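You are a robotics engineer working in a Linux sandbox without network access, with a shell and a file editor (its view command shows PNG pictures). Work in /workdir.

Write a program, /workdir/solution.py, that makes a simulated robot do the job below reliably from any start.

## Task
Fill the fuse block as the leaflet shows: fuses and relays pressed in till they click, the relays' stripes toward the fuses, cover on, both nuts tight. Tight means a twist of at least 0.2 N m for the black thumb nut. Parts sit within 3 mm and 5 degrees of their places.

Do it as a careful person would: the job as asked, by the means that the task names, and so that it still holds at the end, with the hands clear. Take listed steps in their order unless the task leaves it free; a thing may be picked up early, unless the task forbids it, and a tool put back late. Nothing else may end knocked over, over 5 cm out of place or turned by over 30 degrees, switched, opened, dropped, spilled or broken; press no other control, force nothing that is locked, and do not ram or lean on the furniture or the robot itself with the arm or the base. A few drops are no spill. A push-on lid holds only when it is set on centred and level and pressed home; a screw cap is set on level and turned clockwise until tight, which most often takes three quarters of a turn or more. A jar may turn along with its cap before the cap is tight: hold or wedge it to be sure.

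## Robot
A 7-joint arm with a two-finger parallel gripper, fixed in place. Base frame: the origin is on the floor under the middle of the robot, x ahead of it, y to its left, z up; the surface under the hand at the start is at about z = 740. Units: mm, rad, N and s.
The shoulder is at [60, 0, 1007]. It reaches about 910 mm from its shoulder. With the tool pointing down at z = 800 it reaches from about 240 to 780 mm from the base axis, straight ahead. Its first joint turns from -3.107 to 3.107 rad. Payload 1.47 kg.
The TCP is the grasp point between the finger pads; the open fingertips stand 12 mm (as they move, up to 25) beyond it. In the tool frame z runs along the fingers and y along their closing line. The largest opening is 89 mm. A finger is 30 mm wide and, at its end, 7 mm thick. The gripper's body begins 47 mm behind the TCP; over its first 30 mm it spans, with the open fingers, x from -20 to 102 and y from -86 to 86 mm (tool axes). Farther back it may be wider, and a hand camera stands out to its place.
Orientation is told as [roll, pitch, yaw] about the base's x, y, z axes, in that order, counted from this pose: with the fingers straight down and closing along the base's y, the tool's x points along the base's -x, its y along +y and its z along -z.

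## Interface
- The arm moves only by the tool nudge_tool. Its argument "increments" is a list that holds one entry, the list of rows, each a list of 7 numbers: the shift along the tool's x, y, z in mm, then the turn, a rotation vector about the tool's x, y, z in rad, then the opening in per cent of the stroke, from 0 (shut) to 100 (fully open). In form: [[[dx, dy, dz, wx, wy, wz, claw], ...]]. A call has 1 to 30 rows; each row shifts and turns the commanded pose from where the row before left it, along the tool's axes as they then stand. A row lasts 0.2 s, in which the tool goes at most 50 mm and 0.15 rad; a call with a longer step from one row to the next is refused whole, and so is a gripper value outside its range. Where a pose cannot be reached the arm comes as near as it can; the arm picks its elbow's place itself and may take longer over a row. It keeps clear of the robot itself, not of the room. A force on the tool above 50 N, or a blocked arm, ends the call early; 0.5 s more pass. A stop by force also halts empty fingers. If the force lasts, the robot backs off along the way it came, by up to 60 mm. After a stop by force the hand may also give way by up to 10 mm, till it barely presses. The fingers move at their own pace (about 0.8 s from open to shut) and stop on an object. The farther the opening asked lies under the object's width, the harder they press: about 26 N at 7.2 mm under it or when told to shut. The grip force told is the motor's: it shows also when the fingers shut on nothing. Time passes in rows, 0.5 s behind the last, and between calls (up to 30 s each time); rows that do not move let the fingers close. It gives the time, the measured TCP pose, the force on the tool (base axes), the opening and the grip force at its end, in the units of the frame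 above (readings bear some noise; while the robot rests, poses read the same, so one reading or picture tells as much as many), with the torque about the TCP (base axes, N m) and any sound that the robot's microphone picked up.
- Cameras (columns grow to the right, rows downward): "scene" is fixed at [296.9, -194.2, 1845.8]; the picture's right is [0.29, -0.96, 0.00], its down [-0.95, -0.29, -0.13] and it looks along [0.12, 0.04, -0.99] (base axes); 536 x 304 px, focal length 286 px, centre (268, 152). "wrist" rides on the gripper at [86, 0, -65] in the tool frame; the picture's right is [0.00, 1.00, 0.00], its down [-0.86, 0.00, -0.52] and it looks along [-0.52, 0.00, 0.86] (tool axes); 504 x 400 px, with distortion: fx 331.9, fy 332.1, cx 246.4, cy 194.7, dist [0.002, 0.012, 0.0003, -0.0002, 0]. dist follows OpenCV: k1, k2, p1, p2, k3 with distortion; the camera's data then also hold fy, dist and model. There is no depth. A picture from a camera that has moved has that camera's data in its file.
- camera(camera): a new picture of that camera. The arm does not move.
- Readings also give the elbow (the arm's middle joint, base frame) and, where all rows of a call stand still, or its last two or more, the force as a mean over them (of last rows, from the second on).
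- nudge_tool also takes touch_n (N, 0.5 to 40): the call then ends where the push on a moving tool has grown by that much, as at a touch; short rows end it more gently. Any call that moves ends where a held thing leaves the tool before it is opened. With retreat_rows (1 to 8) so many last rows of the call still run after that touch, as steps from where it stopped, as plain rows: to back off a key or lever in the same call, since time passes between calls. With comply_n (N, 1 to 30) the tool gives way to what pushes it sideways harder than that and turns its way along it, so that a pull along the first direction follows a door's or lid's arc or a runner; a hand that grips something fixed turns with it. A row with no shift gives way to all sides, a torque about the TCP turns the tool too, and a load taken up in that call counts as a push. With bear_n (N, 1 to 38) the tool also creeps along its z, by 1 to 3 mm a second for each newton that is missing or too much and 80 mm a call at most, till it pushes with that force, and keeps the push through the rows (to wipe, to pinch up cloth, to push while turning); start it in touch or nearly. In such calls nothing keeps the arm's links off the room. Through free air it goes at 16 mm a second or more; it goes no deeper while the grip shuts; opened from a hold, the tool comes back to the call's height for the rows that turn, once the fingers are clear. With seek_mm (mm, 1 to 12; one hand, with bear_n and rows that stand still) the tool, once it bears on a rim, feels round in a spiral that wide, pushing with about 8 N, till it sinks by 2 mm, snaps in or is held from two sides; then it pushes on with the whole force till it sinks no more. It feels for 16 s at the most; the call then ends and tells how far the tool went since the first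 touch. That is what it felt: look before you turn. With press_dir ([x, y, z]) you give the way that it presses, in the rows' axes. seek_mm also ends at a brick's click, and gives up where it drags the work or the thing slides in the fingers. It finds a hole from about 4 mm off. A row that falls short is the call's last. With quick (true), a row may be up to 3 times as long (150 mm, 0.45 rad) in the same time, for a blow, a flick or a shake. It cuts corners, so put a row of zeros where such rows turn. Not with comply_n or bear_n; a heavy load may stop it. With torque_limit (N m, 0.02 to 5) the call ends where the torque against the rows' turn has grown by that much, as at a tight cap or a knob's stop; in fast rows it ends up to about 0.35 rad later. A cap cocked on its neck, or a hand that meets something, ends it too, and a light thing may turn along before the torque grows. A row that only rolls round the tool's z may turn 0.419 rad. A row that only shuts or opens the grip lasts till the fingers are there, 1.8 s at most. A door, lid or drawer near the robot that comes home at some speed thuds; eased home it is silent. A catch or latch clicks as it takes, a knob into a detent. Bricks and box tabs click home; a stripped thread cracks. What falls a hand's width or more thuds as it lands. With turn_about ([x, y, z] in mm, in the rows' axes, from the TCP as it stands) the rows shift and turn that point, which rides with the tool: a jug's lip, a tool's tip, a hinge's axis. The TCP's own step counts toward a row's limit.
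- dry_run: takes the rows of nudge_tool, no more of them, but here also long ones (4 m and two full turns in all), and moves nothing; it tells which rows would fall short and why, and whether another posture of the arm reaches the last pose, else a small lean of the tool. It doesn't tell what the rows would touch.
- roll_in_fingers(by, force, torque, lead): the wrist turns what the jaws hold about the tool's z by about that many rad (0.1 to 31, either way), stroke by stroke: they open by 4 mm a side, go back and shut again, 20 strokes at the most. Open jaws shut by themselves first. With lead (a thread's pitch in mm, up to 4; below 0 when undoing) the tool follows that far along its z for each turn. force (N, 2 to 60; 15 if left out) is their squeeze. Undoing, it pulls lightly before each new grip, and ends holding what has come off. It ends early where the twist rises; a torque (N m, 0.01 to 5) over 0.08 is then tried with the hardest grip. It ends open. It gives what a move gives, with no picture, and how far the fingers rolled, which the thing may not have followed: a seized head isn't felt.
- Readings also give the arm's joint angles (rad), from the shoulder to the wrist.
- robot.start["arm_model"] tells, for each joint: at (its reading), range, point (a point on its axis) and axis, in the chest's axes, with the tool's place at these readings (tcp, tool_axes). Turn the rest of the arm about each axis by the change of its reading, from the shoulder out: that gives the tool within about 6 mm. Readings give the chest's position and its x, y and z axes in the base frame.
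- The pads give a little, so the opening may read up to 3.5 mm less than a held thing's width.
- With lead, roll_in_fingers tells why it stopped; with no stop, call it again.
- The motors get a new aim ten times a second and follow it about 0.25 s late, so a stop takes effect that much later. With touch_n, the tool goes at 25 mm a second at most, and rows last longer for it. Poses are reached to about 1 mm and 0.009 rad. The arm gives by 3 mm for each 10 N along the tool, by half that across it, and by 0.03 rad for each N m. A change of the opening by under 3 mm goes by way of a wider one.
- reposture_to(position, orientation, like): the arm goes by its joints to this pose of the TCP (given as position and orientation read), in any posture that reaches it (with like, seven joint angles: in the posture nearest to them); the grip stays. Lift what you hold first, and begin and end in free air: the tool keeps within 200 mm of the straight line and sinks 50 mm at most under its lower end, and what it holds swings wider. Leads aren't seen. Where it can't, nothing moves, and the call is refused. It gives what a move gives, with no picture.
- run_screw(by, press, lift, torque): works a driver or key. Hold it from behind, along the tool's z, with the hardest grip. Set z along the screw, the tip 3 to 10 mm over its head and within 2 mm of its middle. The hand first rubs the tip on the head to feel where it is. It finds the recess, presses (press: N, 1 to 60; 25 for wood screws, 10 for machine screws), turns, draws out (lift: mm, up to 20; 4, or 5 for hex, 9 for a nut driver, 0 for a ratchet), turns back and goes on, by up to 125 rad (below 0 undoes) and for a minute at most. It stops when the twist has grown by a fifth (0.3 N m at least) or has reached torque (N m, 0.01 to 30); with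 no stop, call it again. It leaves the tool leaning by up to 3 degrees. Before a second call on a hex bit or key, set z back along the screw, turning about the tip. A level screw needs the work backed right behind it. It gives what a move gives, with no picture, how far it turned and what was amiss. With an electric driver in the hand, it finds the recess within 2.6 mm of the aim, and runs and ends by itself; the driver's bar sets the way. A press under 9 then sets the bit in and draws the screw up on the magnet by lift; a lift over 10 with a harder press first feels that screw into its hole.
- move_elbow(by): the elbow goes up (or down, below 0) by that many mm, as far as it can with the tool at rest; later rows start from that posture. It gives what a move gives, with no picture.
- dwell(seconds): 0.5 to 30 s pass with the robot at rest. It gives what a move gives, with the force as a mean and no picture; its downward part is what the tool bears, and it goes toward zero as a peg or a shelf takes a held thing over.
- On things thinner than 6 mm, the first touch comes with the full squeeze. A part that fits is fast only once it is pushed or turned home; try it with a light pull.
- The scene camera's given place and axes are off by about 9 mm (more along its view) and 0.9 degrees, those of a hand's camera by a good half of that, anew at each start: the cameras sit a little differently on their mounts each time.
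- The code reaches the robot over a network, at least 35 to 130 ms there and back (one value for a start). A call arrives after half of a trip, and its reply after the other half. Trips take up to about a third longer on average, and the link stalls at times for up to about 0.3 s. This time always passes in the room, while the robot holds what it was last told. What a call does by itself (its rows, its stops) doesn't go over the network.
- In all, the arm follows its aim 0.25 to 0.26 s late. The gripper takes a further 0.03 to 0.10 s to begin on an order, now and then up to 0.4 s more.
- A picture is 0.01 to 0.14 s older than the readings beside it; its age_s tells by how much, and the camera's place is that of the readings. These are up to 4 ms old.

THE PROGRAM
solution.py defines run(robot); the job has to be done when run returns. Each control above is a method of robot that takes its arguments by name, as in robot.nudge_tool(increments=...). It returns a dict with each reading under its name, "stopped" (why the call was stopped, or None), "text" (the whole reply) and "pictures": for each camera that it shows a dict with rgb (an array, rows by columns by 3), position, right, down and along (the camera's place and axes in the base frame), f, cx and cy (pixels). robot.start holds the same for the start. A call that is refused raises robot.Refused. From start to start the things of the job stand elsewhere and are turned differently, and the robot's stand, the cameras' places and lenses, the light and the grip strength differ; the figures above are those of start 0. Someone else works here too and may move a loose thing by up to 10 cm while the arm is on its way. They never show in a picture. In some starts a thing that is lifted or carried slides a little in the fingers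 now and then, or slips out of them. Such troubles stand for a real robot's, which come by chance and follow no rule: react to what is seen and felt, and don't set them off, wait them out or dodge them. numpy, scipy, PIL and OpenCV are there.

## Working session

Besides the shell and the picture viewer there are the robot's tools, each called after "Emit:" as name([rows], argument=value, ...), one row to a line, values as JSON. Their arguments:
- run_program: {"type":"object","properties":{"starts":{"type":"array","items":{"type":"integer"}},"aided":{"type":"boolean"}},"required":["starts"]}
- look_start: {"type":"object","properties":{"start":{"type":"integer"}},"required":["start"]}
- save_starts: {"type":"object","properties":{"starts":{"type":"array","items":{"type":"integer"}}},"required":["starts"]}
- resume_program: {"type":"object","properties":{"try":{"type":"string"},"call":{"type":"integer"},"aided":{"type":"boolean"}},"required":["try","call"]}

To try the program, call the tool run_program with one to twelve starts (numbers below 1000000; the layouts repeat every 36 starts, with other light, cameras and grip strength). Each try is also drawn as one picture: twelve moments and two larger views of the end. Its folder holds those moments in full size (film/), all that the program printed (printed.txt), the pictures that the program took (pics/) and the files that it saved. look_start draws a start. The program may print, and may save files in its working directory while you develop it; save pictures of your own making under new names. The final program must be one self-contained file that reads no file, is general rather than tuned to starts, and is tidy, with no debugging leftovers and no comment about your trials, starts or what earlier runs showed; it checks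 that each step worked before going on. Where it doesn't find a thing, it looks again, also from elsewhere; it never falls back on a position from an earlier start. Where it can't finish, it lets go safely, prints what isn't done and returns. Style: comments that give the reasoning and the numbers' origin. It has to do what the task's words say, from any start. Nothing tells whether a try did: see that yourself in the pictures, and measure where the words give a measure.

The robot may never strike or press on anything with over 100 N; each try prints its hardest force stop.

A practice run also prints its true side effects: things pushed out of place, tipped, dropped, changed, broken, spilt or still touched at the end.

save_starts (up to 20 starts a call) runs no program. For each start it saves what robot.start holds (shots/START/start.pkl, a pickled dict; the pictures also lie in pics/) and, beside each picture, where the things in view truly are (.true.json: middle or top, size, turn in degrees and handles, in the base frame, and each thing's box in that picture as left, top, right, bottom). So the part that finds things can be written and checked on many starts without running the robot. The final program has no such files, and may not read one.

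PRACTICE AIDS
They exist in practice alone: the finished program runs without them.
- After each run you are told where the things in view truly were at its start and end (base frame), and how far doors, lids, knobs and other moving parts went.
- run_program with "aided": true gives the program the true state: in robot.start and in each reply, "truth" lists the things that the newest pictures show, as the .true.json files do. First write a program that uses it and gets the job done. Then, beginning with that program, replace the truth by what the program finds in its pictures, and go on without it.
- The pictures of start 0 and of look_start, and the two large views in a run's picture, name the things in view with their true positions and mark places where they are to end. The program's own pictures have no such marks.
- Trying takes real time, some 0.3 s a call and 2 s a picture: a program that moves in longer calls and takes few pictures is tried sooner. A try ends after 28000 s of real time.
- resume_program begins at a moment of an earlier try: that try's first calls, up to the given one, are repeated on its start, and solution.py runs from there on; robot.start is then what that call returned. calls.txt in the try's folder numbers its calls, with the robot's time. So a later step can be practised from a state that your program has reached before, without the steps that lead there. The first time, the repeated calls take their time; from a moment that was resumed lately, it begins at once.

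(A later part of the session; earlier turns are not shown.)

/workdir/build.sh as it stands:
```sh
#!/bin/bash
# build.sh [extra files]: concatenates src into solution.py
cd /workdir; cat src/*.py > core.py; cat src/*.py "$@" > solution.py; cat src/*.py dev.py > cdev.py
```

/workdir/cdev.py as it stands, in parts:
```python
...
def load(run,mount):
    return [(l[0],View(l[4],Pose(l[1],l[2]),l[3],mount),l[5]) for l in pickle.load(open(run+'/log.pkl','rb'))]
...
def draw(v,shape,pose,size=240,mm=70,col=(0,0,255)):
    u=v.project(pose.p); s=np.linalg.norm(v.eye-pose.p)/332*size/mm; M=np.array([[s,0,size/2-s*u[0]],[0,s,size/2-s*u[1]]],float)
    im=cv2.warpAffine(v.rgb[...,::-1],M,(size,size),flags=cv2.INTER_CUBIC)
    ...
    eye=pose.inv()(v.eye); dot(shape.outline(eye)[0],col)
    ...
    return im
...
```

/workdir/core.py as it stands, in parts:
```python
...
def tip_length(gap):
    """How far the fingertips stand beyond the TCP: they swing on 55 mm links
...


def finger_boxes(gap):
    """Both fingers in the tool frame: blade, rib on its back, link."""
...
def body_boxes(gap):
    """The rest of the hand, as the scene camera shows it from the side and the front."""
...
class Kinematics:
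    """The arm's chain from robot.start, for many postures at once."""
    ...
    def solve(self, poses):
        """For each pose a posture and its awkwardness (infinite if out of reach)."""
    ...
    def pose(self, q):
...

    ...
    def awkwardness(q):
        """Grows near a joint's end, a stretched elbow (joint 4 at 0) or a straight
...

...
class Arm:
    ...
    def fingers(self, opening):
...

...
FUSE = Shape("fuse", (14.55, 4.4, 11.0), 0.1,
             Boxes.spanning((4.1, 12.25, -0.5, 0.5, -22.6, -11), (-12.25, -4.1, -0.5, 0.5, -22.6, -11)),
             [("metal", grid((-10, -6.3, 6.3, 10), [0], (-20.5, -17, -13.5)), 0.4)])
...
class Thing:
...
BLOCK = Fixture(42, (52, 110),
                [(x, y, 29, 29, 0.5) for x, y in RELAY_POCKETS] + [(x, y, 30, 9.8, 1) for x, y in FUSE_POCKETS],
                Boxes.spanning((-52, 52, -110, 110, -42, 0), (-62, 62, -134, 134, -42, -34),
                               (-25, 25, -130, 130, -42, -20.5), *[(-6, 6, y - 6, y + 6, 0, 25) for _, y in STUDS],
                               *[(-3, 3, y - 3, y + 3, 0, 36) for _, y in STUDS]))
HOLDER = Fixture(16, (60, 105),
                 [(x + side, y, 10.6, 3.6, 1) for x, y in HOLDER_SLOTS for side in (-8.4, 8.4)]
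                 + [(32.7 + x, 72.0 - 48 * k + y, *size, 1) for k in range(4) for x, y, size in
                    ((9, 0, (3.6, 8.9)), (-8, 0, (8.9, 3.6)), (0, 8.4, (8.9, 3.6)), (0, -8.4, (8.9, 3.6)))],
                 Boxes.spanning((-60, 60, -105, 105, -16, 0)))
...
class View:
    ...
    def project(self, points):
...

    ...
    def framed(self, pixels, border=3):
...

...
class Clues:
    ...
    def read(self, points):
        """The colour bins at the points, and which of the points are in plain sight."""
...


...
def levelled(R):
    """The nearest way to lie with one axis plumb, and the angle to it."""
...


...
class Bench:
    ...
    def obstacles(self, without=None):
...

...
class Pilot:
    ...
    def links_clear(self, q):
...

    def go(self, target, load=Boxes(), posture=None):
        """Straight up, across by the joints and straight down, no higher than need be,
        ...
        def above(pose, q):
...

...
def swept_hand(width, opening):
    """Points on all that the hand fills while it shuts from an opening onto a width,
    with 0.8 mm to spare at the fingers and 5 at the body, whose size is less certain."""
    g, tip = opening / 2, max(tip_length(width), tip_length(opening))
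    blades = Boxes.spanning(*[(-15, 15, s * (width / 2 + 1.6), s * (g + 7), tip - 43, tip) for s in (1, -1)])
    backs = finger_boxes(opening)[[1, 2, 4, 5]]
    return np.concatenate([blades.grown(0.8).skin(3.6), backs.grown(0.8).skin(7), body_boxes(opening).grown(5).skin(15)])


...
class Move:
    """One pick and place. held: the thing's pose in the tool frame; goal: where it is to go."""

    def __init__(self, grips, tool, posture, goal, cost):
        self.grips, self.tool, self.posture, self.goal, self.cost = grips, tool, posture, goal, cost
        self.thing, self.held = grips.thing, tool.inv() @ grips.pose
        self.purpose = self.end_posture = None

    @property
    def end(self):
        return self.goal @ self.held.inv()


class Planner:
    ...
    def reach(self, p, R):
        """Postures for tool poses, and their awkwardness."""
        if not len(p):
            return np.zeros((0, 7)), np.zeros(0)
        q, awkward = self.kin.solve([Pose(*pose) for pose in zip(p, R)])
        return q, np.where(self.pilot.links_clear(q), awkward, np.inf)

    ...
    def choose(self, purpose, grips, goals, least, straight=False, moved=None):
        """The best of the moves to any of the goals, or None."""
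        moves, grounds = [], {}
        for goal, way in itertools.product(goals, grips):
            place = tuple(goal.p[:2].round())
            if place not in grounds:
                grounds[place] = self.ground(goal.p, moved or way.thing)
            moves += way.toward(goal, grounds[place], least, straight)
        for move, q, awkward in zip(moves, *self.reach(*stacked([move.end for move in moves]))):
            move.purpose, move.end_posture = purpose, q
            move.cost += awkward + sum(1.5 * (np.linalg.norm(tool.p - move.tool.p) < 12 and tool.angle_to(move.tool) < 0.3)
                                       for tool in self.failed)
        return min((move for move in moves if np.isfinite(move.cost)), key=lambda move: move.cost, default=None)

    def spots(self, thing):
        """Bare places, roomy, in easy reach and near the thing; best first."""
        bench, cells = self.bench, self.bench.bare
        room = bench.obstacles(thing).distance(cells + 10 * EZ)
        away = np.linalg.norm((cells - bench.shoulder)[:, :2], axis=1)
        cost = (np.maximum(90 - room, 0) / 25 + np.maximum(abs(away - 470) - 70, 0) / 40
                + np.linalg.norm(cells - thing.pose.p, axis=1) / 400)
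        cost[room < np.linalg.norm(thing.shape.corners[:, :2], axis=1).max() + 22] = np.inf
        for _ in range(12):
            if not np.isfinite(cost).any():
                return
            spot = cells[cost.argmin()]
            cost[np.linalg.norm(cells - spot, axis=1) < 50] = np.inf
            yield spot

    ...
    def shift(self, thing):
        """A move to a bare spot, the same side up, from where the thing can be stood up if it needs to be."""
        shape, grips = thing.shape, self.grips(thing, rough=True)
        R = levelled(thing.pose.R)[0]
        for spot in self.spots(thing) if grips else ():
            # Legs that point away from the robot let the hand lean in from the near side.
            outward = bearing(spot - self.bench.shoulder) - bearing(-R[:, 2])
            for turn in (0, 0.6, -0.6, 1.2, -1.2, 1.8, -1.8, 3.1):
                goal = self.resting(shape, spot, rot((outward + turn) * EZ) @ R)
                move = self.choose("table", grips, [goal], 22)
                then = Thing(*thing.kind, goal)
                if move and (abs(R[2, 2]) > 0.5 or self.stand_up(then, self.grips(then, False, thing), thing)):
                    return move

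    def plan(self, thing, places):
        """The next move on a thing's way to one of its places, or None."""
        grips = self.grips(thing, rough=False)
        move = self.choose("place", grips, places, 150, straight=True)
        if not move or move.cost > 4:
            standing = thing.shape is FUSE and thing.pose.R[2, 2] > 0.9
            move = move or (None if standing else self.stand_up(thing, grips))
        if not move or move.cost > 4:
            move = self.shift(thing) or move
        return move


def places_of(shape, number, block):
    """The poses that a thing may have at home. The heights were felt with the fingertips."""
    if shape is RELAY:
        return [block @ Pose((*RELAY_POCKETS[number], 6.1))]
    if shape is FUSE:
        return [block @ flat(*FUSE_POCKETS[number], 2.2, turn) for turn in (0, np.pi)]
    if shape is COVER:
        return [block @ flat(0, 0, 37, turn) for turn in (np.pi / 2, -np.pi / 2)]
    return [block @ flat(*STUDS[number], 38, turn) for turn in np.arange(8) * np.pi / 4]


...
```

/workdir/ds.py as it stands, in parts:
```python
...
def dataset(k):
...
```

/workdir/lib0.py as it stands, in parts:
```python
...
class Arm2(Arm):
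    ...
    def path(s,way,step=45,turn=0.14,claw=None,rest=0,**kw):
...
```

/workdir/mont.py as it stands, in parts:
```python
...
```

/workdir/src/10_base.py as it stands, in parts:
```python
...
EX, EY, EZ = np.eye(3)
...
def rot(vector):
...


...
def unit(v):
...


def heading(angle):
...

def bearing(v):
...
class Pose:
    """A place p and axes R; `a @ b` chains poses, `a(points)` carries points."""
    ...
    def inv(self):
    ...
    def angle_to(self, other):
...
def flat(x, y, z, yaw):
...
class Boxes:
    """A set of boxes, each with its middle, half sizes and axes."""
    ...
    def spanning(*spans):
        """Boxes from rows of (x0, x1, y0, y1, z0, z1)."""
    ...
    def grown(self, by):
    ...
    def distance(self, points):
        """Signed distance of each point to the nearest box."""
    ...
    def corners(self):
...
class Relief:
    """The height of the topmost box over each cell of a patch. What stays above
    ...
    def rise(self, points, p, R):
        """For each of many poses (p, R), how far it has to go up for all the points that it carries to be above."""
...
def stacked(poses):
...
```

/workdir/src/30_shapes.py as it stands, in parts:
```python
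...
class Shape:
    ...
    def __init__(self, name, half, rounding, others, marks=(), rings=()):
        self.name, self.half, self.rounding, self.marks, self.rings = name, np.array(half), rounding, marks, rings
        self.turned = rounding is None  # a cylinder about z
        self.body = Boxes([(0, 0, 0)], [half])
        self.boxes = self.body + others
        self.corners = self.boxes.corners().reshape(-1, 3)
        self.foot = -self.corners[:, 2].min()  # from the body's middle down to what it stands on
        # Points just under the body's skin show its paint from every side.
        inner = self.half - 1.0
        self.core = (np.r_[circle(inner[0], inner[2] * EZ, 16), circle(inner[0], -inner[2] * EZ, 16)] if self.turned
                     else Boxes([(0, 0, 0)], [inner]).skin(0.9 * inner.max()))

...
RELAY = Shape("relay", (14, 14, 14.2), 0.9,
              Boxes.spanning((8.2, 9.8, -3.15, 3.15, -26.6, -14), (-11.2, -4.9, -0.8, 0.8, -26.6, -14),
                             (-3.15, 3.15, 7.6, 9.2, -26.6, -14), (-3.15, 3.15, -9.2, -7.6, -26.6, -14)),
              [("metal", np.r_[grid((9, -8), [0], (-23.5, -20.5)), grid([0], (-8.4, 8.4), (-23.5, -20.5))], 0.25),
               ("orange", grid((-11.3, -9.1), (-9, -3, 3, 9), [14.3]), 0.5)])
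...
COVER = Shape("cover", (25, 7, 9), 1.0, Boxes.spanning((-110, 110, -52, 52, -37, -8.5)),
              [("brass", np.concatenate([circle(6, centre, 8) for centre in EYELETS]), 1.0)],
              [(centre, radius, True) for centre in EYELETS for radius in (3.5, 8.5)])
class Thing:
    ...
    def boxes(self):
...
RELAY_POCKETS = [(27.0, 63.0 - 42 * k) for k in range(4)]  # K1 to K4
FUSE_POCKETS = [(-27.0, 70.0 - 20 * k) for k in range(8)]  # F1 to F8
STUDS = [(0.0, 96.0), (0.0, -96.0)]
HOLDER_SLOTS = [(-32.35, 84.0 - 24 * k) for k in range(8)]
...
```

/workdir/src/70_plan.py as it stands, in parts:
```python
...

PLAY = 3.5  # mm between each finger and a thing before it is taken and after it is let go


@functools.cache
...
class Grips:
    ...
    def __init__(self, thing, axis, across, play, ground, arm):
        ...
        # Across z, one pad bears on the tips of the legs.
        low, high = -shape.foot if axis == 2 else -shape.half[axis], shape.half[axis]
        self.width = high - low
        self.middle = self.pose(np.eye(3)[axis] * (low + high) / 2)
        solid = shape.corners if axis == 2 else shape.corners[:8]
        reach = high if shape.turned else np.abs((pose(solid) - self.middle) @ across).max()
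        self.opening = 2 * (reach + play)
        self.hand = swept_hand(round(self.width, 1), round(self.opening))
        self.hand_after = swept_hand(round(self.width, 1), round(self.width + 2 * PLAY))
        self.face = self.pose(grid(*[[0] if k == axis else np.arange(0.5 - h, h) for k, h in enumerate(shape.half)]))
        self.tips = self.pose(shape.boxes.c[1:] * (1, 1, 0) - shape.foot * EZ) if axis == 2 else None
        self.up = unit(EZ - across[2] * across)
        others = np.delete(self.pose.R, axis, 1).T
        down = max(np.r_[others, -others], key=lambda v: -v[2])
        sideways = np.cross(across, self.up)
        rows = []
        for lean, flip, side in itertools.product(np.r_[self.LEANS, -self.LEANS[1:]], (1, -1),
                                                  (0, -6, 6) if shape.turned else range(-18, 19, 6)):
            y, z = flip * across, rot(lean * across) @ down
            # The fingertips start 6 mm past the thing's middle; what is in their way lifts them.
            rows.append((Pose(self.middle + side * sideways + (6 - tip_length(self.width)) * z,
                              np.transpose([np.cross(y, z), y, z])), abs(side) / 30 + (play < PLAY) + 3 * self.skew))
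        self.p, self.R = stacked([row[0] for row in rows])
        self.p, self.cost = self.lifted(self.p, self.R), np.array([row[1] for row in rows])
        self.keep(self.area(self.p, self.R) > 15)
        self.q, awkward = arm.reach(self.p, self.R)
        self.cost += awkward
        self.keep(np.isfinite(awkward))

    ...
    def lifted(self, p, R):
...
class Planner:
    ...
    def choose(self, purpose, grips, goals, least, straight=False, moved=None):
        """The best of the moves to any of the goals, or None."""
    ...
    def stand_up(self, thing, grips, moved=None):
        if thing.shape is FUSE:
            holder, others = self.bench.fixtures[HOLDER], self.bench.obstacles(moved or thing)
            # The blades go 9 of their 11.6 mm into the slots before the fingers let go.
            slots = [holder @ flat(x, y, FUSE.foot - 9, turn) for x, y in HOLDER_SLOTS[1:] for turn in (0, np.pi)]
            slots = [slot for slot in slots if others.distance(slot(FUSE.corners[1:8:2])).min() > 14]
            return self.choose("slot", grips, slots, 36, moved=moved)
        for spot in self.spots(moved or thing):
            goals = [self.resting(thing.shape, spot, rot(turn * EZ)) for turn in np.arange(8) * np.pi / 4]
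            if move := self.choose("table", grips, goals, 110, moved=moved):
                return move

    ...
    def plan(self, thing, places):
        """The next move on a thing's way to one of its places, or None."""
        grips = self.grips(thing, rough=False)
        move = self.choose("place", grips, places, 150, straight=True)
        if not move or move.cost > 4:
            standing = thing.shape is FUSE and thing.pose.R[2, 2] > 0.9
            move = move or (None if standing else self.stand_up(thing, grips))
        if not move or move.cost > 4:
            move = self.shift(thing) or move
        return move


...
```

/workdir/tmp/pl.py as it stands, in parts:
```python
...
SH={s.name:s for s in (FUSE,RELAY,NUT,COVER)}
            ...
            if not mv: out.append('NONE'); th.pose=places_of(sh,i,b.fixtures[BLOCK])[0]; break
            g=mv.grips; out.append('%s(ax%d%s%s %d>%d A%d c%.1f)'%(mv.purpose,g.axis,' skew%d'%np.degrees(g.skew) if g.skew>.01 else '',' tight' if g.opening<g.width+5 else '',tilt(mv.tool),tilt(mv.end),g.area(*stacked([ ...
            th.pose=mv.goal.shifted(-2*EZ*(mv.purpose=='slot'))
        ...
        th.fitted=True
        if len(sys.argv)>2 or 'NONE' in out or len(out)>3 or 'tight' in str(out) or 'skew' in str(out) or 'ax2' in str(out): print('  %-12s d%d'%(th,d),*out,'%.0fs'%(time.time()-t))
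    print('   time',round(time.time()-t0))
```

```bash
cd /workdir && ./build.sh && time python tmp/pl.py "[0]" v; ls runs; ls tmp | head -80
```

```text
== 0 3567
  black relay  d481 table(ax0 -38>52 A228 c1.3) place(ax1 0>0 A532 c0.1) 1s
  blue relay   d639 table(ax0 52>-38 A488 c0.5) place(ax0 0>0 A532 c0.3) 1s
  black relay  d346 place(ax1 0>0 A252 c0.3) 0s
  white relay  d431 place(ax0 0>0 A532 c0.4) 1s
  green fuse   d633 slot(ax0 -38>52 A36 c2.2) place(ax1 0>0 A348 c0.3) 1s
  yellow fuse  d759 slot(ax0 58>-32 A61 c1.4) table(ax1 0>0 A493 c0.4) table(ax1 0>0 A493 c0.3) table(ax1 0>0 A493 c0.3) table(ax0 -38>-38 A168 c0.6) 9s
  red fuse     d748 table(ax0 -12>-12 A110 c0.8) slot(ax0 58>-32 A59 c1.4) place(ax1 0>0 A348 c0.3) 3s
  orange fuse  d741 table(ax0 -12>-12 A110 c0.8) slot(ax0 52>-38 A51 c1.7) table(ax1 -12>-12 A490 c0.4) table(ax1 0>0 A493 c0.3) table(ax1 0>0 A493 c0.3) 8s
  blue fuse    d492 table(ax2 0>0 A116 c0.7) slot(ax0 58>-32 A61 c1.8) place(ax1 0>0 A348 c0.3) 2s
  yellow fuse  d455 slot(ax0 -38>52 A36 c2.2) table(ax1 0>0 A493 c0.4) table(ax1 0>0 A493 c0.4) table(ax1 0>0 A493 c0.4) table(ax1 0>0 A493 c0.4) 9s
  orange fuse  d471 table(ax2 skew5 16>0 A116 c1.8) slot(ax0 52>-38 A51 c2.5) place(ax1 0>0 A348 c0.3) 2s
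  green fuse   d637 table(ax0 0>0 A160 c0.6) slot(ax0 52>-38 A53 c2.0) table(ax1 -12>-12 A489 c0.4) table(ax1 0>0 A493 c0.4) table(ax1 -45>-45 A482 c0.4) 8s
  grey cover   d593 place(ax1 0>0 A450 c0.4) 0s
  black nut    d352 place(ax0 0>0 A260 c0.3) 1s
  black nut    d346 place(ax0 0>0 A260 c0.4) 1s
   time 48
002_start1
004_start0
005_start0
006_start0
007_start0
008_start0
009_start0
010_start0
011_start0
012_start0
013_start0
014_start0
015_start14
015_start2
015_start35
015_start7
016_start0
016_start2
017_start0
017_start2
018_start0
018_start14
018_start15
018_start16
018_start26
018_start30
018_start34
018_start35
018_start4
018_start7
a.png
a.txt
b.png
c.png
cal0.pkl
col.pkl
col.py
det.py
dims.py
dr.py
ev.py
ev2.py
m.png
m2.png
pl.py
things0.pkl
things14.pkl
things15.pkl
things16.pkl
things2.pkl
things26.pkl
things30.pkl
things34.pkl
things35.pkl
things4.pkl
things7.pkl
v.py
w.py
real	0m49.722s
user	0m48.347s
sys	0m0.290s
```

View /workdir/start0/pics/000_scene.png

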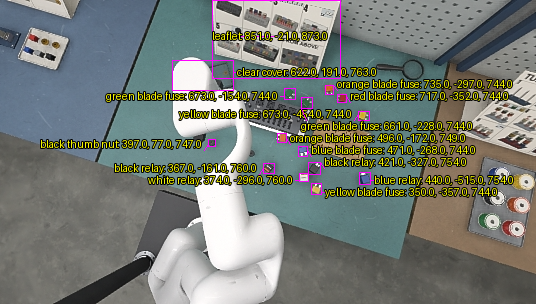

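```bash
cd /workdir && python - <<'E'
import re
p='src/70_plan.py'; s=open(p).read()
s=s.replace('''PLAY = 3.5  # mm between each finger and a thing before it is taken and after it is let go
''','''PLAY = 3.5  # mm between each finger and a thing before it is taken
RELEASE = 2.5  # and after it is let go: a 7 mm finger has 11 mm between two fuses
''')
s=s.replace("round(self.width + 2 * PLAY))","round(self.width + 2 * RELEASE))")
s=s.replace('''                              np.transpose([np.cross(y, z), y, z])), abs(side) / 30 + (play < PLAY) + 3 * self.skew))''',
'''                              np.transpose([np.cross(y, z), y, z])),
                         abs(side) / 30 + 0.3 * abs(lean) + 0.3 * (abs(lean) > 0.95)))''')
s=s.replace('''        self.p, self.cost = self.lifted(self.p, self.R), np.array([row[1] for row in rows])
''','''        self.p = self.lifted(self.p, self.R)
        self.cost = np.array([row[1] for row in rows]) + (play < PLAY) + 3 * self.skew + 1.5 * (axis == 2)
''')
s=s.replace('''return self.choose("slot", grips, slots, 36, moved=moved)''','''return self.choose("slot", grips, slots, 45, moved=moved)''')
s=s.replace('''        if not move or move.cost > 4:
            standing = thing.shape is FUSE and thing.pose.R[2, 2] > 0.9
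            move = move or (None if standing else self.stand_up(thing, grips))
''','''        move = move or self.stand_up(thing, grips)
''')
open(p,'w').write(s)
E
./build.sh; (python tmp/pl.py "[0,2,4,7,14]" v > tmp/a.txt 2>&1 &) ; python tmp/pl.py "[15,16,26,30,34,35]" > tmp/b.txt 2>&1; cat tmp/a.txt tmp/b.txt
```

```text
== 15 3477
  green fuse   d380 table(ax0 skew20 0>0 A176 c2.0) slot(ax0 52>-38 A51 c2.1) place(ax1 0>0 A348 c0.3) 2s
  green fuse   d446 table(ax2 15>0 A75 c3.7) slot(ax0 52>-38 A51 c2.8) place(ax1 0>0 A261 c0.3) 2s
   time 18
== 16 3552
  blue relay   d841 table(ax0 skew20 58>58 A215 c3.7) place(ax0 0>0 A532 c0.4) 2s
  blue fuse    d542 NONE 1s
  yellow fuse  d556 table(ax0 tight 0>0 A66 c2.0) slot(ax0 52>-38 A46 c2.0) place(ax1 0>0 A261 c0.3) 2s
  green fuse   d362 table(ax2 0>0 A116 c2.4) slot(ax0 52>-38 A51 c2.6) place(ax1 0>0 A261 c0.3) 2s
   time 21
== 26 3883
  orange fuse  d767 table(ax0 skew20 -25>-25 A83 c2.3) slot(ax0 52>-38 A53 c2.3) place(ax1 0>0 A261 c0.3) 2s
  orange fuse  d675 slot(ax0 tight 56>-32 A49 c3.3) place(ax1 0>0 A261 c0.3) 1s
   time 16
== 30 3224
  yellow fuse  d811 table(ax0 skew20 38>38 A56 c3.7) slot(ax0 52>-38 A53 c2.9) place(ax1 0>0 A261 c0.4) 3s
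   time 16
== 34 3567
  yellow fuse  d312 table(ax0 skew20 0>0 A176 c2.1) slot(ax0 52>-38 A51 c2.5) place(ax1 0>0 A261 c0.3) 2s
   time 14
== 35 3376
  white relay  d702 table(ax2 0>0 A280 c2.0) table(ax0 52>-38 A488 c0.7) place(ax0 0>0 A532 c0.2) 3s
  green fuse   d646 table(ax2 0>0 A116 c3.1) slot(ax0 52>-38 A51 c1.8) place(ax1 0>0 A348 c0.2) 2s
  green fuse   d436 table(ax0 skew20 0>0 A176 c1.7) slot(ax0 52>-38 A53 c1.8) place(ax1 0>0 A261 c0.3) 3s
   time 20
```

```bash
cd /workdir && sleep 20; cat tmp/a.txt
```

```text
== 0 3567
  black relay  d481 table(ax0 -38>52 A228 c1.5) place(ax1 0>0 A532 c0.1) 1s
  blue relay   d639 table(ax0 52>-38 A488 c0.7) place(ax0 0>0 A532 c0.3) 1s
  black relay  d346 place(ax1 0>0 A252 c0.3) 1s
  white relay  d431 place(ax0 0>0 A532 c0.4) 1s
  green fuse   d633 table(ax0 0>0 A112 c1.1) slot(ax0 52>-38 A51 c2.0) place(ax1 0>0 A348 c0.2) 2s
  yellow fuse  d759 slot(ax0 52>-38 A53 c1.8) place(ax1 0>0 A261 c0.3) 1s
  red fuse     d748 table(ax0 -12>-12 A110 c0.8) slot(ax0 52>-38 A51 c1.8) place(ax1 0>0 A261 c0.3) 2s
  orange fuse  d741 table(ax0 -12>-12 A110 c0.8) slot(ax0 52>-38 A51 c1.8) place(ax1 0>0 A261 c0.3) 2s
  blue fuse    d492 table(ax0 -12>-12 A75 c1.1) slot(ax0 52>-38 A53 c2.1) place(ax1 0>0 A261 c0.3) 2s
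  yellow fuse  d455 slot(ax0 52>-38 A51 c2.6) place(ax1 0>0 A261 c0.3) 1s
  orange fuse  d471 table(ax2 skew5 16>0 A116 c3.3) slot(ax0 52>-38 A51 c2.8) place(ax1 0>0 A261 c0.3) 2s
  green fuse   d637 table(ax0 0>0 A160 c0.6) slot(ax0 52>-38 A53 c2.3) place(ax1 0>0 A261 c0.3) 2s
  grey cover   d593 place(ax1 0>0 A450 c0.4) 0s
  black nut    d352 place(ax0 0>0 A260 c0.3) 1s
  black nut    d346 place(ax0 0>0 A260 c0.4) 1s
   time 21
== 2 3797
  black relay  d566 place(ax0 0>0 A532 c0.3) 1s
  blue relay   d874 table(ax0 skew20 38>38 A249 c2.2) place(ax0 0>0 A532 c0.4) 2s
  black relay  d480 place(ax0 0>0 A532 c0.4) 1s
  white relay  d742 table(ax0 -12>-12 A552 c0.4) place(ax0 0>0 A532 c0.3) 1s
  green fuse   d568 slot(ax0 52>-38 A51 c2.1) place(ax1 0>0 A348 c0.2) 1s
  yellow fuse  d791 NONE 1s
  red fuse     d574 table(ax0 18>0 A110 c1.3) slot(ax0 52>-38 A53 c2.8) place(ax1 0>0 A261 c0.3) 3s
  orange fuse  d554 slot(ax0 52>-38 A51 c2.2) place(ax1 0>0 A261 c0.3) 1s
  blue fuse    d402 slot(ax0 52>-38 A51 c2.7) place(ax1 0>0 A261 c0.3) 1s
  yellow fuse  d704 table(ax0 skew13 -5>-12 A89 c3.5) slot(ax0 52>-38 A53 c1.9) place(ax1 0>0 A261 c0.3) 3s
  orange fuse  d632 place(ax1 0>0 A261 c0.3) 1s
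  green fuse   d505 table(ax0 0>0 A176 c0.5) slot(ax0 52>-38 A51 c1.9) place(ax1 0>0 A261 c0.3) 3s
  grey cover   d726 place(ax1 0>0 A450 c0.8) 0s
  black nut    d496 place(ax0 0>0 A260 c0.2) 1s
  black nut    d651 place(ax0 0>0 A260 c0.3) 1s
   time 20
== 4 3389
  black relay  d445 place(ax1 0>0 A532 c0.3) 0s
  blue relay   d734 place(ax0 0>0 A209 c1.1) 0s
  black relay  d567 place(ax0 0>0 A532 c0.4) 1s
  white relay  d369 place(ax0 0>0 A532 c0.4) 0s
  green fuse   d415 slot(ax0 52>-38 A51 c2.5) place(ax1 0>0 A348 c0.2) 1s
  yellow fuse  d739 table(ax0 skew20 -12>-12 A114 c2.0) slot(ax0 52>-38 A53 c1.8) place(ax1 0>0 A261 c0.3) 2s
  red fuse     d630 table(ax0 0>0 A176 c0.6) slot(ax0 52>-38 A51 c1.8) place(ax1 0>0 A261 c0.3) 3s
  orange fuse  d700 table(ax0 0>0 A176 c0.6) slot(ax0 52>-38 A53 c1.8) place(ax1 0>0 A261 c0.3) 3s
  blue fuse    d366 table(ax0 skew20 0>0 A176 c1.9) slot(ax0 52>-38 A51 c2.2) place(ax1 0>0 A261 c0.3) 3s
  yellow fuse  d687 table(ax0 0>0 A176 c0.6) slot(ax0 52>-38 A51 c2.3) place(ax1 0>0 A261 c0.3) 2s
  orange fuse  d862 table(ax0 38>38 A56 c2.4) slot(ax0 45>-45 A49 c2.0) place(ax1 0>0 A261 c0.3) 3s
  green fuse   d743 table(ax0 skew20 -12>-12 A110 c1.9) slot(ax0 52>-38 A51 c1.8) place(ax1 0>0 A261 c0.3) 3s
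  grey cover   d680 place(ax1 0>0 A450 c0.4) 0s
  black nut    d474 place(ax0 0>0 A260 c0.3) 1s
  black nut    d665 place(ax0 0>0 A260 c0.3) 1s
   time 23
== 7 3736
  black relay  d610 place(ax1 0>0 A532 c0.3) 1s
  blue relay   d749 table(ax0 -12>-12 A552 c0.4) place(ax0 0>0 A532 c0.3) 1s
  black relay  d457 place(ax0 0>0 A532 c0.4) 1s
  white relay  d759 table(ax1 12>12 A552 c0.5) place(ax0 0>0 A532 c0.3) 1s
  green fuse   d759 table(ax0 skew20 -12>-12 A114 c1.9) slot(ax0 52>-38 A53 c1.8) place(ax1 0>0 A348 c0.2) 3s
  yellow fuse  d754 table(ax0 skew20 12>12 A81 c2.9) slot(ax0 52>-38 A51 c1.9) place(ax1 0>0 A261 c0.3) 2s
  red fuse     d783 table(ax0 skew20 -25>-25 A67 c2.3) slot(ax0 52>-38 A53 c1.8) place(ax1 0>0 A261 c0.3) 2s
  orange fuse  d580 slot(ax0 52>-38 A53 c1.9) place(ax1 0>0 A261 c0.3) 1s
  blue fuse    d675 table(ax0 skew5 18>38 A64 c2.1) slot(ax0 52>-38 A53 c1.8) place(ax1 0>0 A261 c0.3) 2s
  yellow fuse  d480 slot(ax0 52>-38 A51 c2.1) place(ax1 0>0 A261 c0.3) 1s
  orange fuse  d690 slot(ax0 0>0 A119 c1.0) place(ax1 0>0 A261 c0.3) 1s
  green fuse   d652 slot(ax0 52>-38 A53 c2.1) place(ax1 0>0 A261 c0.3) 1s
  grey cover   d664 place(ax1 0>0 A450 c0.4) 0s
  black nut    d515 place(ax0 0>0 A260 c0.3) 1s
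  black nut    d386 place(ax0 0>0 A260 c0.3) 1s
   time 20
== 14 3211
  black relay  d559 place(ax1 0>0 A532 c0.3) 1s
  blue relay   d415 place(ax0 0>0 A532 c0.3) 1s
  black relay  d587 place(ax0 0>0 A532 c0.3) 0s
  white relay  d657 table(ax0 0>0 A560 c0.3) table(ax0 45>-45 A321 c1.2) place(ax0 0>0 A532 c0.3) 2s
  green fuse   d671 table(ax0 0>0 A176 c0.6) slot(ax0 52>-38 A51 c2.0) slot(ax1 12>12 A489 c0.4) slot(ax1 12>12 A489 c0.4) slot(ax1 12>12 A489 c0.4) 6s
  yellow fuse  d693 table(ax0 -3>0 A64 c1.9) slot(ax0 52>-38 A51 c2.6) slot(ax1 12>12 A202 c0.6) slot(ax1 12>12 A202 c0.6) slot(ax1 12>12 A202 c0.6) 5s
  red fuse     d604 slot(ax0 -19>52 A107 c2.0) slot(ax0 25>25 A147 c0.8) slot(ax0 25>25 A147 c0.8) slot(ax0 25>25 A147 c0.8) slot(ax0 25>25 A147 c0.8) 4s
  orange fuse  d859 NONE 1s
  blue fuse    d794 NONE 1s
  yellow fuse  d523 table(ax0 skew20 0>0 A176 c1.6) slot(ax0 52>-38 A50 c2.0) place(ax1 0>0 A261 c0.4) 2s
  orange fuse  d505 slot(ax0 -44>52 A45 c2.1) place(ax1 0>0 A261 c0.4) 1s
  green fuse   d499 slot(ax0 52>-38 A50 c3.1) place(ax1 0>0 A261 c0.4) 1s
  grey cover   d479 place(ax1 0>0 A450 c0.3) 0s
  black nut    d330 place(ax0 0>0 A260 c0.5) 1s
  black nut    d370 place(ax0 0>0 A260 c0.3) 1s
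   time 27
```

```bash
cd /workdir && cat > tmp/none.py <<'E'
import sys; sys.path.insert(0,'/workdir'); sys.path.insert(0,'/workdir/tmp')
from pl import *
from mont import mont
ims=[];labs=[]
for k,paint,d in ((2,'yellow',791),(14,'orange',859),(14,'blue',794),(16,'blue',542)):
    b,v,n,tr,st=dataset(k)
    things=[Thing(SH[s],c,Pose(p,R)) for s,c,p,R in pickle.load(open(f'tmp/things{k}.pkl','rb'))]
    th=min([t for t in things if t.paint==paint and t.shape is FUSE],key=lambda t:abs(np.linalg.norm((t.pose.p-b.shoulder)[:2])-d))
    print(k,th,th.pose.p,'block',b.fixtures[BLOCK].inv()(th.pose.p),'holder',b.fixtures[HOLDER].inv()(th.pose.p),'out',np.degrees(bearing(th.pose.p-b.shoulder)-bearing(-th.pose.R[:,2]))%360,th.pose.R[2])
    vs=sorted([w for w in v[n-10:] if w.framed(w.project(th.pose.p),20)],key=lambda w:np.linalg.norm(w.eye-th.pose.p))[:2]
    for w in vs: ims.append(draw(w,th.shape,th.pose,300,220)); labs.append(str(k))
cv2.imwrite('tmp/a.png',np.vstack([np.hstack(ims[0::2]),np.hstack(ims[1::2])]))
import json,glob
for k in range(36):
    st=pickle.load(open(f'shots/{k}/start.pkl','rb')); sh=Kinematics(st).shoulder
    T={t['name']:t for f in glob.glob(f'shots/{k}/pics/*.true.json') for t in (lambda j: j if isinstance(j,list) else j.get('things',j))(json.load(open(f)))}
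    if k==0: print(list(T))
E
python tmp/none.py
```

```text
2 yellow fuse [772.62 344.03 744.86] block [ 119.8  -234.19  -37.6 ] holder [137.63  35.78 -11.6 ] out 272.5905882129873 [-0.  1.  0.]
14 orange fuse [ 599.48 -669.21  744.48] block [  29.32 -399.83  -37.6 ] holder [  47.2  -130.01  -11.6 ] out 315.1060594666935 [ 0.  1. -0.]
14 blue fuse [ 693.33 -480.18  744.48] block [ 123.18 -210.81  -37.6 ] holder [140.97  59.06 -11.6 ] out 236.9687618304394 [ 0. -1.  0.]
16 blue fuse [ 534.6  -263.27  750.59] block [ -33.98 -143.57  -31.89] holder [-16.37 126.35  -5.89] out 194.0176419925069 [ 0.22  0.95 -0.22]
['clear cover', 'black relay', 'blue relay', 'white relay', 'green blade fuse', 'yellow blade fuse', 'red blade fuse', 'orange blade fuse', 'blue blade fuse', 'black thumb nut', 'leaflet']
```

View /workdir/tmp/a.png

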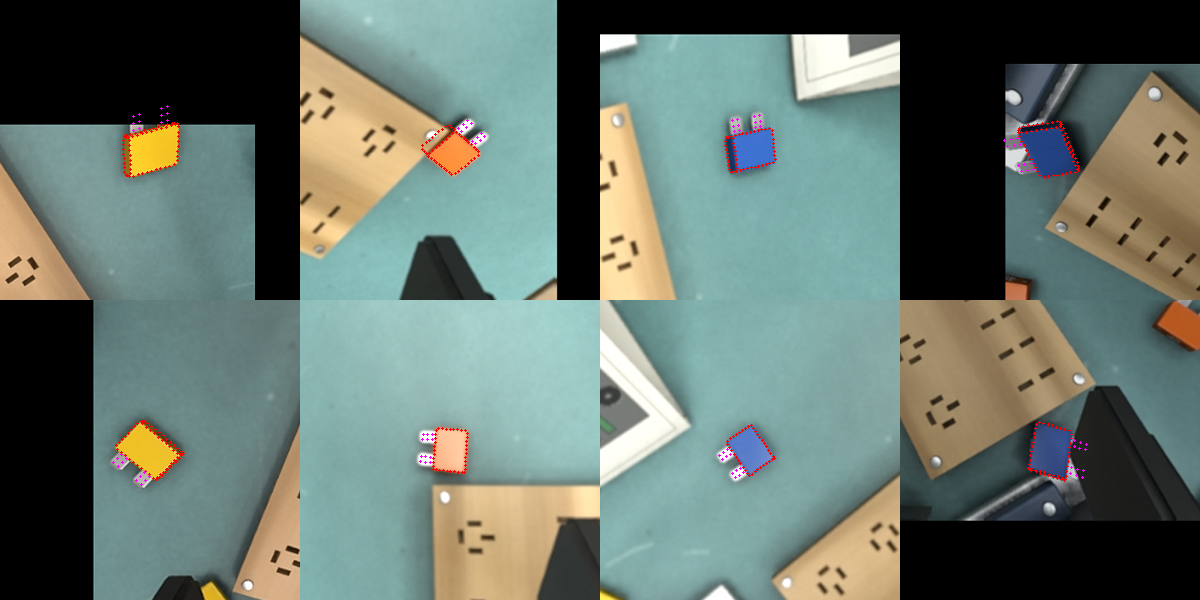

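```bash
cd /workdir && cat > src/70_plan.py <<'E'
# ---------------------------------------------------------------- planning a move

PLAY = 3.5  # mm between each finger and a thing before it is taken
RELEASE = 2.5  # and after it is let go: a 7 mm finger has 11 mm between two fuses


@functools.cache
def swept_hand(width, opening):
    """Points on all that the hand fills while it shuts from an opening onto a width,
    with 0.8 mm to spare at the fingers and 5 at the body, whose size is less certain."""
    g, tip = opening / 2, max(tip_length(width), tip_length(opening))
    blades = Boxes.spanning(*[(-15, 15, s * (width / 2 + 1.6), s * (g + 7), tip - 43, tip) for s in (1, -1)])
    backs = finger_boxes(opening)[[1, 2, 4, 5]]
    return np.concatenate([blades.grown(0.8).skin(3.6), backs.grown(0.8).skin(7), body_boxes(opening).grown(5).skin(15)])


def turn_between(a, b):
    return rot(unit(np.cross(a, b)) * np.arccos(np.clip(a @ b, -1, 1)))


def contacts(shape, pose, across):
    """The two patches of a thing that pads closing along `across` come to bear on."""
    skin = pose(shape.skin)
    along = skin @ across
    return skin[along < along.min() + 0.7], skin[along > along.max() - 0.7]


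class Grips:
    """The ways to take a thing with the fingers closing along `across`. A `firm` grip is on two
    faces of its body; one on corners or legs leaves in doubt how it sits in the fingers."""

    LEANS = np.radians([0, 12, 25, 38, 45, 52, 58])

    def __init__(self, thing, across, firm, play, ground, planner):
        self.thing, self.across, self.firm, self.ground = thing, across, firm, ground
        self.pose = Pose(thing.pose.p, rot(bearing(across) * EZ)) if thing.shape.turned else thing.pose
        self.sides = contacts(thing.shape, self.pose, across)
        self.middle = (self.sides[0].mean(0) + self.sides[1].mean(0)) / 2
        self.width = (self.sides[1] @ across).max() - (self.sides[0] @ across).min()
        self.opening = self.width + 2 * play
        self.hand = swept_hand(round(self.width), round(self.opening))
        self.hand_after = swept_hand(round(self.width), round(self.width + 2 * RELEASE))
        self.up = unit(EZ - across[2] * across)
        down = max(np.r_[self.pose.R.T, -self.pose.R.T], key=lambda v: -v @ self.up)
        down, sideways = unit(down - (down @ across) * across), np.cross(across, self.up)
        rows = []
        for lean, flip, side in itertools.product(np.r_[self.LEANS, -self.LEANS[1:]], (1, -1),
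                                                  (0, -6, 6) if thing.shape.turned else range(-18, 19, 3 + 3 * firm)):
            y, z = flip * across, rot(lean * across) @ down
            # The fingertips start 6 mm past the thing's middle; what is in their way lifts them.
            rows.append((Pose(self.middle + side * sideways + (6 - tip_length(self.width)) * z,
                              np.transpose([np.cross(y, z), y, z])),
                         abs(side) / 30 + 0.3 * abs(lean) + 0.3 * (abs(lean) > 0.95) + (play < PLAY)))
        p, R = stacked([row[0] for row in rows])
        p, cost = self.lifted(p, R), np.array([row[1] for row in rows])
        some = self.area(p, R) > 5
        q, awkward = planner.reach(p[some], R[some])
        self.p, self.R, self.q, self.cost = (a[np.isfinite(awkward)] for a in (p[some], R[some], q, cost[some] + awkward))

    def lifted(self, p, R):
        for _ in range(1 if self.up[2] > 0.999 else 3):
            p = p + np.outer(self.ground.rise(self.hand, p, R), self.up) / self.up[2]
        return p

    def area(self, p, R):
        """About how many mm² the worse pad bears on."""
        def under_pad(points):
            x, _, z = np.moveaxis((points - p[:, None]) @ R, -1, 0)
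            return ((np.abs(x) < 15) & (z < tip_length(self.width)) & (z > tip_length(self.width) - 35)).sum(1)

        return np.minimum(*map(under_pad, self.sides))

    def toward(self, goal, ground, least, lean):
        """The better grips that also leave room for the hand, leaning `lean` at most, with the thing at a goal."""
        carry = goal @ self.pose.inv()
        rows = np.flatnonzero((carry.R @ self.R)[:, 2, 2] < -np.cos(lean))
        p, R = self.p[rows], self.R[rows]
        p = self.lifted(p + np.outer(ground.rise(self.hand_after, carry(p), carry.R @ R), carry.R[2]), R)
        area = self.area(p, R)
        cost = np.where(area < least, np.inf, self.cost[rows] + 60 / (area + 8))
        best = [k for k in np.argsort(cost)[:6] if np.isfinite(cost[k])]
        free = ground.rise(self.hand_after, carry(p[best]), carry.R @ R[best]) < 0.4
        return [Move(self, Pose(p[k], R[k]), self.q[rows[k]], goal, cost[k]) for k, ok in zip(best, free) if ok]


class Move:
    """One pick and place. held: the thing's pose in the tool frame; goal: where it is to go."""

    def __init__(self, grips, tool, posture, goal, cost):
        self.grips, self.tool, self.posture, self.goal, self.cost = grips, tool, posture, goal, cost
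        self.thing, self.held = grips.thing, tool.inv() @ grips.pose
        self.purpose = self.end_posture = None

    @property
    def end(self):
        return self.goal @ self.held.inv()


class Planner:
    """A part goes into its place only when it is held from above. One that lies on its side is first
    stood up: taken with the hand leaning one way and set down with it leaning the other, a relay on
    its pins, a fuse in the holder. Where it lies badly for that, it is first moved to a bare spot."""

    def __init__(self, pilot, bench):
        self.pilot, self.bench, self.kin = pilot, bench, pilot.kin
        self.failed = []  # tool poses at which something went wrong

    def reach(self, p, R):
        """Postures for tool poses, and their awkwardness."""
        if not len(p):
            return np.zeros((0, 7)), np.zeros(0)
        q, awkward = self.kin.solve([Pose(*pose) for pose in zip(p, R)])
        return q, np.where(self.pilot.links_clear(q), awkward, np.inf)

    def ground(self, point, without, extra=Boxes()):
        return Relief(self.bench.obstacles(without) + extra, self.bench.table, point, 300, 0.8)

    def grips(self, thing, rough, moved=None):
        """moved: the real thing, if `thing` is only where it will be."""
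        shape, R = thing.shape, thing.pose.R
        ground = self.ground(thing.pose.p, moved or thing, thing.boxes[1:] if shape is COVER else Boxes())
        if shape.turned:
            ways = [(heading(angle), True) for angle in np.radians(np.arange(0, 180, 22.5))]
        else:
            ways = [(R[:, k], k < 2) for k in ([1] if shape is COVER else range(2 + rough)) if abs(R[2, k]) < 0.6]
        if rough and shape in (FUSE, RELAY):
            for across in map(heading, np.radians(np.arange(0, 180, 7.5))):
                # Two corners hold if the line between them is well inside the cone of friction.
                near, far = contacts(shape, thing.pose, across)
                if unit(far.mean(0) - near.mean(0)) @ across > 0.975 and np.abs(across @ R).max() < 0.97:
                    ways.append((across, False))
        found = [Grips(thing, *way, play, ground, self) for way in ways for play in (PLAY, 1.6)]
        return [grips for grips in found if len(grips.p)]

    def choose(self, purpose, grips, goals, least, moved=None):
        """The best of the moves to any of the goals, or None."""
        moves, grounds = [], {}
        for goal, way in itertools.product(goals, grips):
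            place = tuple(goal.p[:2].round())
            if place not in grounds:
                grounds[place] = self.ground(goal.p, moved or way.thing)
            lean = 1.05 if purpose != "place" else 0.25 if way.thing.shape is FUSE else 0.05
            moves += way.toward(goal, grounds[place], least, lean)
        for move, q, awkward in zip(moves, *self.reach(*stacked([move.end for move in moves]))):
            move.purpose, move.end_posture = purpose, q
            move.cost += awkward + sum(1.5 * (np.linalg.norm(tool.p - own.p) < 12 and tool.angle_to(own) < 0.3)
                                       for tool in self.failed for own in (move.tool, move.end))
            if purpose == "slot":  # it has to be taken out again, best from straight above
                move.cost += max(np.linalg.norm((move.goal.p - self.bench.shoulder)[:2]) - 640, 0) / 30
            if purpose == "place":
                move.cost += 50 * (1 + move.end.R[2, 2])
        return min((move for move in moves if np.isfinite(move.cost)), key=lambda move: move.cost, default=None)

    def spots(self, thing):
        """Bare places, roomy, in easy reach and near the thing; best first."""
        bench, cells = self.bench, self.bench.bare
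        room = bench.obstacles(thing).distance(cells + 10 * EZ)
        away = np.linalg.norm((cells - bench.shoulder)[:, :2], axis=1)
        cost = (np.maximum(90 - room, 0) / 25 + np.maximum(abs(away - 490) - 60, 0) / 40
                + np.linalg.norm(cells - thing.pose.p, axis=1) / 400)
        cost[room < np.linalg.norm(thing.shape.corners[:, :2], axis=1).max() + 22] = np.inf
        for _ in range(12):
            if not np.isfinite(cost).any():
                return
            spot = cells[cost.argmin()]
            cost[np.linalg.norm(cells - spot, axis=1) < 50] = np.inf
            yield spot

    def resting(self, shape, spot, R):
        return Pose(spot - EZ * (shape.corners @ R[2]).min(), R)

    def stand_up(self, thing, grips, moved=None):
        if thing.shape is FUSE:
            holder, others = self.bench.fixtures[HOLDER], self.bench.obstacles(moved or thing)
            # The blades go 9 of their 11.6 mm into the slots before the fingers let go.
            slots = [holder @ flat(x, y, FUSE.foot - 9, turn) for x, y in HOLDER_SLOTS for turn in (0, np.pi)]
            slots = [slot for slot in slots if others.distance(slot(FUSE.corners[1:8:2])).min() > 14]
            return self.choose("slot", grips, slots, 45, moved)
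        for spot in self.spots(moved or thing):
            goals = [self.resting(thing.shape, spot, rot(turn * EZ)) for turn in np.arange(8) * np.pi / 4]
            if move := self.choose("table", grips, goals, 110, moved):
                return move

    def shift(self, thing):
        """A move to a bare spot, the same side up, from where the thing can be stood up if it needs to be."""
        shape, grips = thing.shape, self.grips(thing, rough=True)
        R = levelled(thing.pose.R)[0]
        for spot in self.spots(thing) if grips else ():
            # Legs that point away from the robot let the hand lean in from the near side.
            outward = bearing(spot - self.bench.shoulder) - bearing(-R[:, 2])
            for turn in (0, 0.6, -0.6, 1.2, -1.2, 1.8, -1.8, 3.1):
                goal = self.resting(shape, spot, rot((outward + turn) * EZ) @ R)
                move = self.choose("table", grips, [goal], 6)
                then = Thing(*thing.kind, goal)
                if move and (abs(R[2, 2]) > 0.5 or self.stand_up(then, self.grips(then, False, thing), thing)):
                    return move

    def plan(self, thing, places):
        """The next move on a thing's way to one of its places, or None."""
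        grips = self.grips(thing, rough=False)
        move = self.choose("place", grips, places, 150) or self.stand_up(thing, grips)
        if not move or move.cost > 4:
            move = self.shift(thing) or move
        return move


def places_of(shape, number, block):
    """The poses that a thing may have at home. The heights were felt with the fingertips."""
    if shape is RELAY:
        return [block @ Pose((*RELAY_POCKETS[number], 6.1))]
    if shape is FUSE:
        return [block @ flat(*FUSE_POCKETS[number], 2.2, turn) for turn in (0, np.pi)]
    if shape is COVER:
        return [block @ flat(0, 0, 37, turn) for turn in (np.pi / 2, -np.pi / 2)]
    return [block @ flat(*STUDS[number], 38, turn) for turn in np.arange(8) * np.pi / 4]


E
python - <<'E'
p='/workdir/src/30_shapes.py'; s=open(p).read()
s=s.replace('''        self.foot = -self.corners[:, 2].min()''','''        self.skin = (self.body if name == "cover" else self.boxes).skin(1.05)  # the cover is taken by its handle
        self.foot = -self.corners[:, 2].min()''')
open(p,'w').write(s)
p='/workdir/tmp/pl.py'; s=open(p).read()
s=s.replace("""out.append('%s(ax%d%s%s %d>%d A%d c%.1f)'%(mv.purpose,g.axis,' skew%d'%np.degrees(g.skew) if g.skew>.01 else '',""","""out.append('%s(w%.0f%s%s %d>%d A%d c%.1f)'%(mv.purpose,g.width,'' if g.firm else ' rough',""")
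s=s.replace("'skew' in str(out) or 'ax2' in str(out)","'rough' in str(out)")
open(p,'w').write(s)
E
./build.sh; python tmp/pl.py "[0,2,4,7,14]" > tmp/a.txt 2>&1 & python tmp/pl.py "[15,16,26,30,34,35]" > tmp/b.txt 2>&1; wait; cat tmp/a.txt tmp/b.txt
```

```text
== 0 3567
  orange fuse  d471 table(w34 rough 7>-12 A21 c2.7) slot(w29 52>-38 A58 c1.9) place(w9 0>0 A261 c0.3) 3s
   time 23
== 2 3797
  blue relay   d874 table(w39 rough -45>-45 A36 c2.1) place(w28 0>0 A560 c0.4) 3s
  yellow fuse  d791 table(w34 rough 25>25 A17 c2.8) slot(w29 52>-38 A58 c1.6) place(w9 0>0 A261 c0.3) 3s
  yellow fuse  d704 table(w34 rough tight 15>0 A36 c2.7) slot(w29 52>-38 A58 c1.6) place(w9 0>0 A261 c0.3) 3s
   time 27
== 4 3389
  green fuse   d743 table(w34 rough -12>-12 A20 c2.6) slot(w29 52>-38 A58 c1.6) place(w9 0>0 A261 c0.3) 3s
   time 28
== 7 3736
  green fuse   d759 table(w34 rough -38>-38 A13 c3.4) slot(w29 52>-38 A58 c1.6) place(w9 0>0 A348 c0.2) 3s
  yellow fuse  d754 table(w34 rough 12>12 A20 c2.5) slot(w29 52>-38 A58 c1.6) place(w9 0>0 A261 c0.3) 3s
   time 24
== 14 3211
  yellow fuse  d693 table(w34 rough 3>0 A36 c1.6) slot(w29 58>-32 A60 c2.3) place(w9 0>0 A261 c0.3) 3s
  orange fuse  d859 NONE 1s
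  blue fuse    d794 table(w34 rough 25>25 A17 c2.9) slot(w29 58>-32 A60 c2.3) place(w9 0>0 A261 c0.4) 3s
  yellow fuse  d523 table(w34 rough 0>0 A36 c1.6) slot(w29 58>-32 A60 c2.3) place(w9 0>0 A261 c0.4) 3s
   time 26
== 15 3477
  green fuse   d380 table(w34 rough 0>0 A36 c1.7) slot(w29 52>-38 A58 c1.9) place(w9 0>0 A348 c0.3) 3s
  green fuse   d446 table(w34 rough 6>-12 A19 c2.7) slot(w29 52>-38 A58 c1.9) place(w9 0>0 A261 c0.3) 3s
   time 19
== 16 3552
  blue relay   d841 table(w39 rough -45>-45 A54 c1.8) place(w28 0>0 A560 c0.4) 3s
  blue fuse    d542 NONE 1s
  yellow fuse  d556 slot(w29 tight 52>-38 A45 c2.9) place(w9 0>0 A261 c0.3) 1s
  green fuse   d362 table(w34 rough 0>0 A36 c1.8) slot(w29 52>-38 A51 c1.7) place(w9 0>0 A261 c0.3) 3s
   time 22
== 26 3883
  orange fuse  d767 table(w34 rough 12>12 A20 c2.5) slot(w29 58>-32 A60 c2.0) place(w9 0>0 A261 c0.3) 3s
   time 19
== 30 3224
  yellow fuse  d811 table(w34 rough 25>25 A17 c2.9) slot(w29 58>-32 A60 c2.0) place(w9 0>0 A261 c0.3) 3s
   time 18
== 34 3567
   time 16
== 35 3376
  white relay  d702 table(w41 rough 0>0 A63 c1.1) table(w28 52>-38 A492 c0.7) place(w28 0>0 A560 c0.2) 4s
  green fuse   d646 table(w34 rough 0>0 A36 c2.5) slot(w29 52>-38 A58 c1.6) place(w9 0>0 A348 c0.2) 2s
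   time 23
```

```bash
cd /workdir && ls src && wc -l src/70_plan.py
```

```text
10_base.py
20_hand.py
30_shapes.py
40_see.py
50_fix.py
52_paint.py
54_find.py
60_move.py
70_plan.py
80_job.py
217 src/70_plan.py
```

```bash
cd /workdir && cut -c1-420 runs/014_start0/printed.txt | tail -32; ls runs/014_start0; cut -c1-200 runs/014_start0/calls.txt | tail -12
```

```text
seek [571.4 -24.2 844.3] e [0. 0. 0.] F [-1.41 -0.92  5.46] M [-0.03, -0.06, 0.07] g 26.0 25.8 {'stopped': 'stopped in row 3: it sank and bears again, or is held from two sides; the commanded pose is now the measured one', 'the tool went since the first touch': '[-0.4, 0.0, 0.0]'}
s rolled: 12.008
strokes: 5
roll [569.5 -24.2 841.3] e [0. 0. 0.] F [ 0.1  -0.13 -0.16] M [0.02, 0.01, 0.0] g 39.8 0.0 {'fingers rolled': '12.008', 'strokes': '5'}
[ 0.59  0.36 -0.67  2.06  0.3   0.8   2.31] 339.7
[{'name': 'black thumb nut', 'centre': [570.0, -24.0, 822.0], 'size': [26.0, 26.0, 15.0], 'yaw': -95.0, 'tilt': 0, 'foot_top_z': [814.0, 829.0]}]
s rolled: 12.008
strokes: 5
roll [569.6 -24.  838.3] e [0. 0. 0.] F [-0.29  0.07  0.22] M [0.01, -0.01, 0.04] g 39.4 0.0 {'fingers rolled': '12.008', 'strokes': '5'}
[ 0.52  0.35 -0.59  2.07  0.26  0.78  1.79] 387.9
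[{'name': 'black thumb nut', 'centre': [570.0, -24.0, 820.0], 'size': [26.0, 26.0, 15.0], 'yaw': -68.0, 'tilt': 0, 'foot_top_z': [812.0, 827.0]}]
s rolled: 12.008
strokes: 5
roll [569.8 -24.2 836.1] e [0. 0. 0.] F [ 0.16 -0.29  0.19] M [-0.02, 0.02, -0.01] g 38.1 0.1 {'fingers rolled': '12.008', 'strokes': '5'}
[ 0.41  0.32 -0.47  2.08  0.19  0.75  1.29] 436.5
[{'name': 'black thumb nut', 'centre': [570.0, -24.0, 818.0], 'size': [26.0, 26.0, 15.0], 'yaw': -39.0, 'tilt': 0, 'foot_top_z': [810.0, 825.0]}, {'name': 'black thumb nut', 'centre': [397.0, 77.0, 747.0], 'size': [26.0, 26.0, 15.0], 'yaw': -104.0, 'tilt': 0, 'foot_top_z': [740.0, 755.0]}]
s rolled: 2.182
strokes: 4
stopped: the twist at the wrist rose to the torque asked for
roll [570.  -24.1 835.8] e [0. 0. 0.] F [-0.03  0.18 -0.04] M [0.01, 0.0, 0.01] g 37.5 0.1 {'stopped': 'the twist at the wrist rose to the torque asked for', 'fingers rolled': '2.182', 'strokes': '4'}
[ 0.27  0.3  -0.32  2.08  0.1   0.74  0.7 ] 462.5
[{'name': 'black thumb nut', 'centre': [570.0, -24.0, 817.0], 'size': [26.0, 26.0, 15.0], 'yaw': -167.0, 'tilt': 0, 'foot_top_z': [810.0, 825.0]}, {'name': 'black thumb nut', 'centre': [397.0, 77.0, 747.0], 'size': [26.0, 26.0, 15.0], 'yaw': -104.0, 'tilt': 0, 'foot_top_z': [740.0, 755.0]}]
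calls.txt
film
film.png
im0.png
im1.png
im2.png
im3.png
pics
printed.txt
solution.py
237 339.7 s roll_in_fingers
238 339.8 s camera
239 339.9 s camera
240 387.9 s roll_in_fingers
241 388.0 s camera
242 388.1 s camera
243 436.5 s roll_in_fingers
244 436.5 s camera
245 436.6 s camera
246 462.5 s roll_in_fingers
247 462.6 s camera
248 462.7 s camera
```

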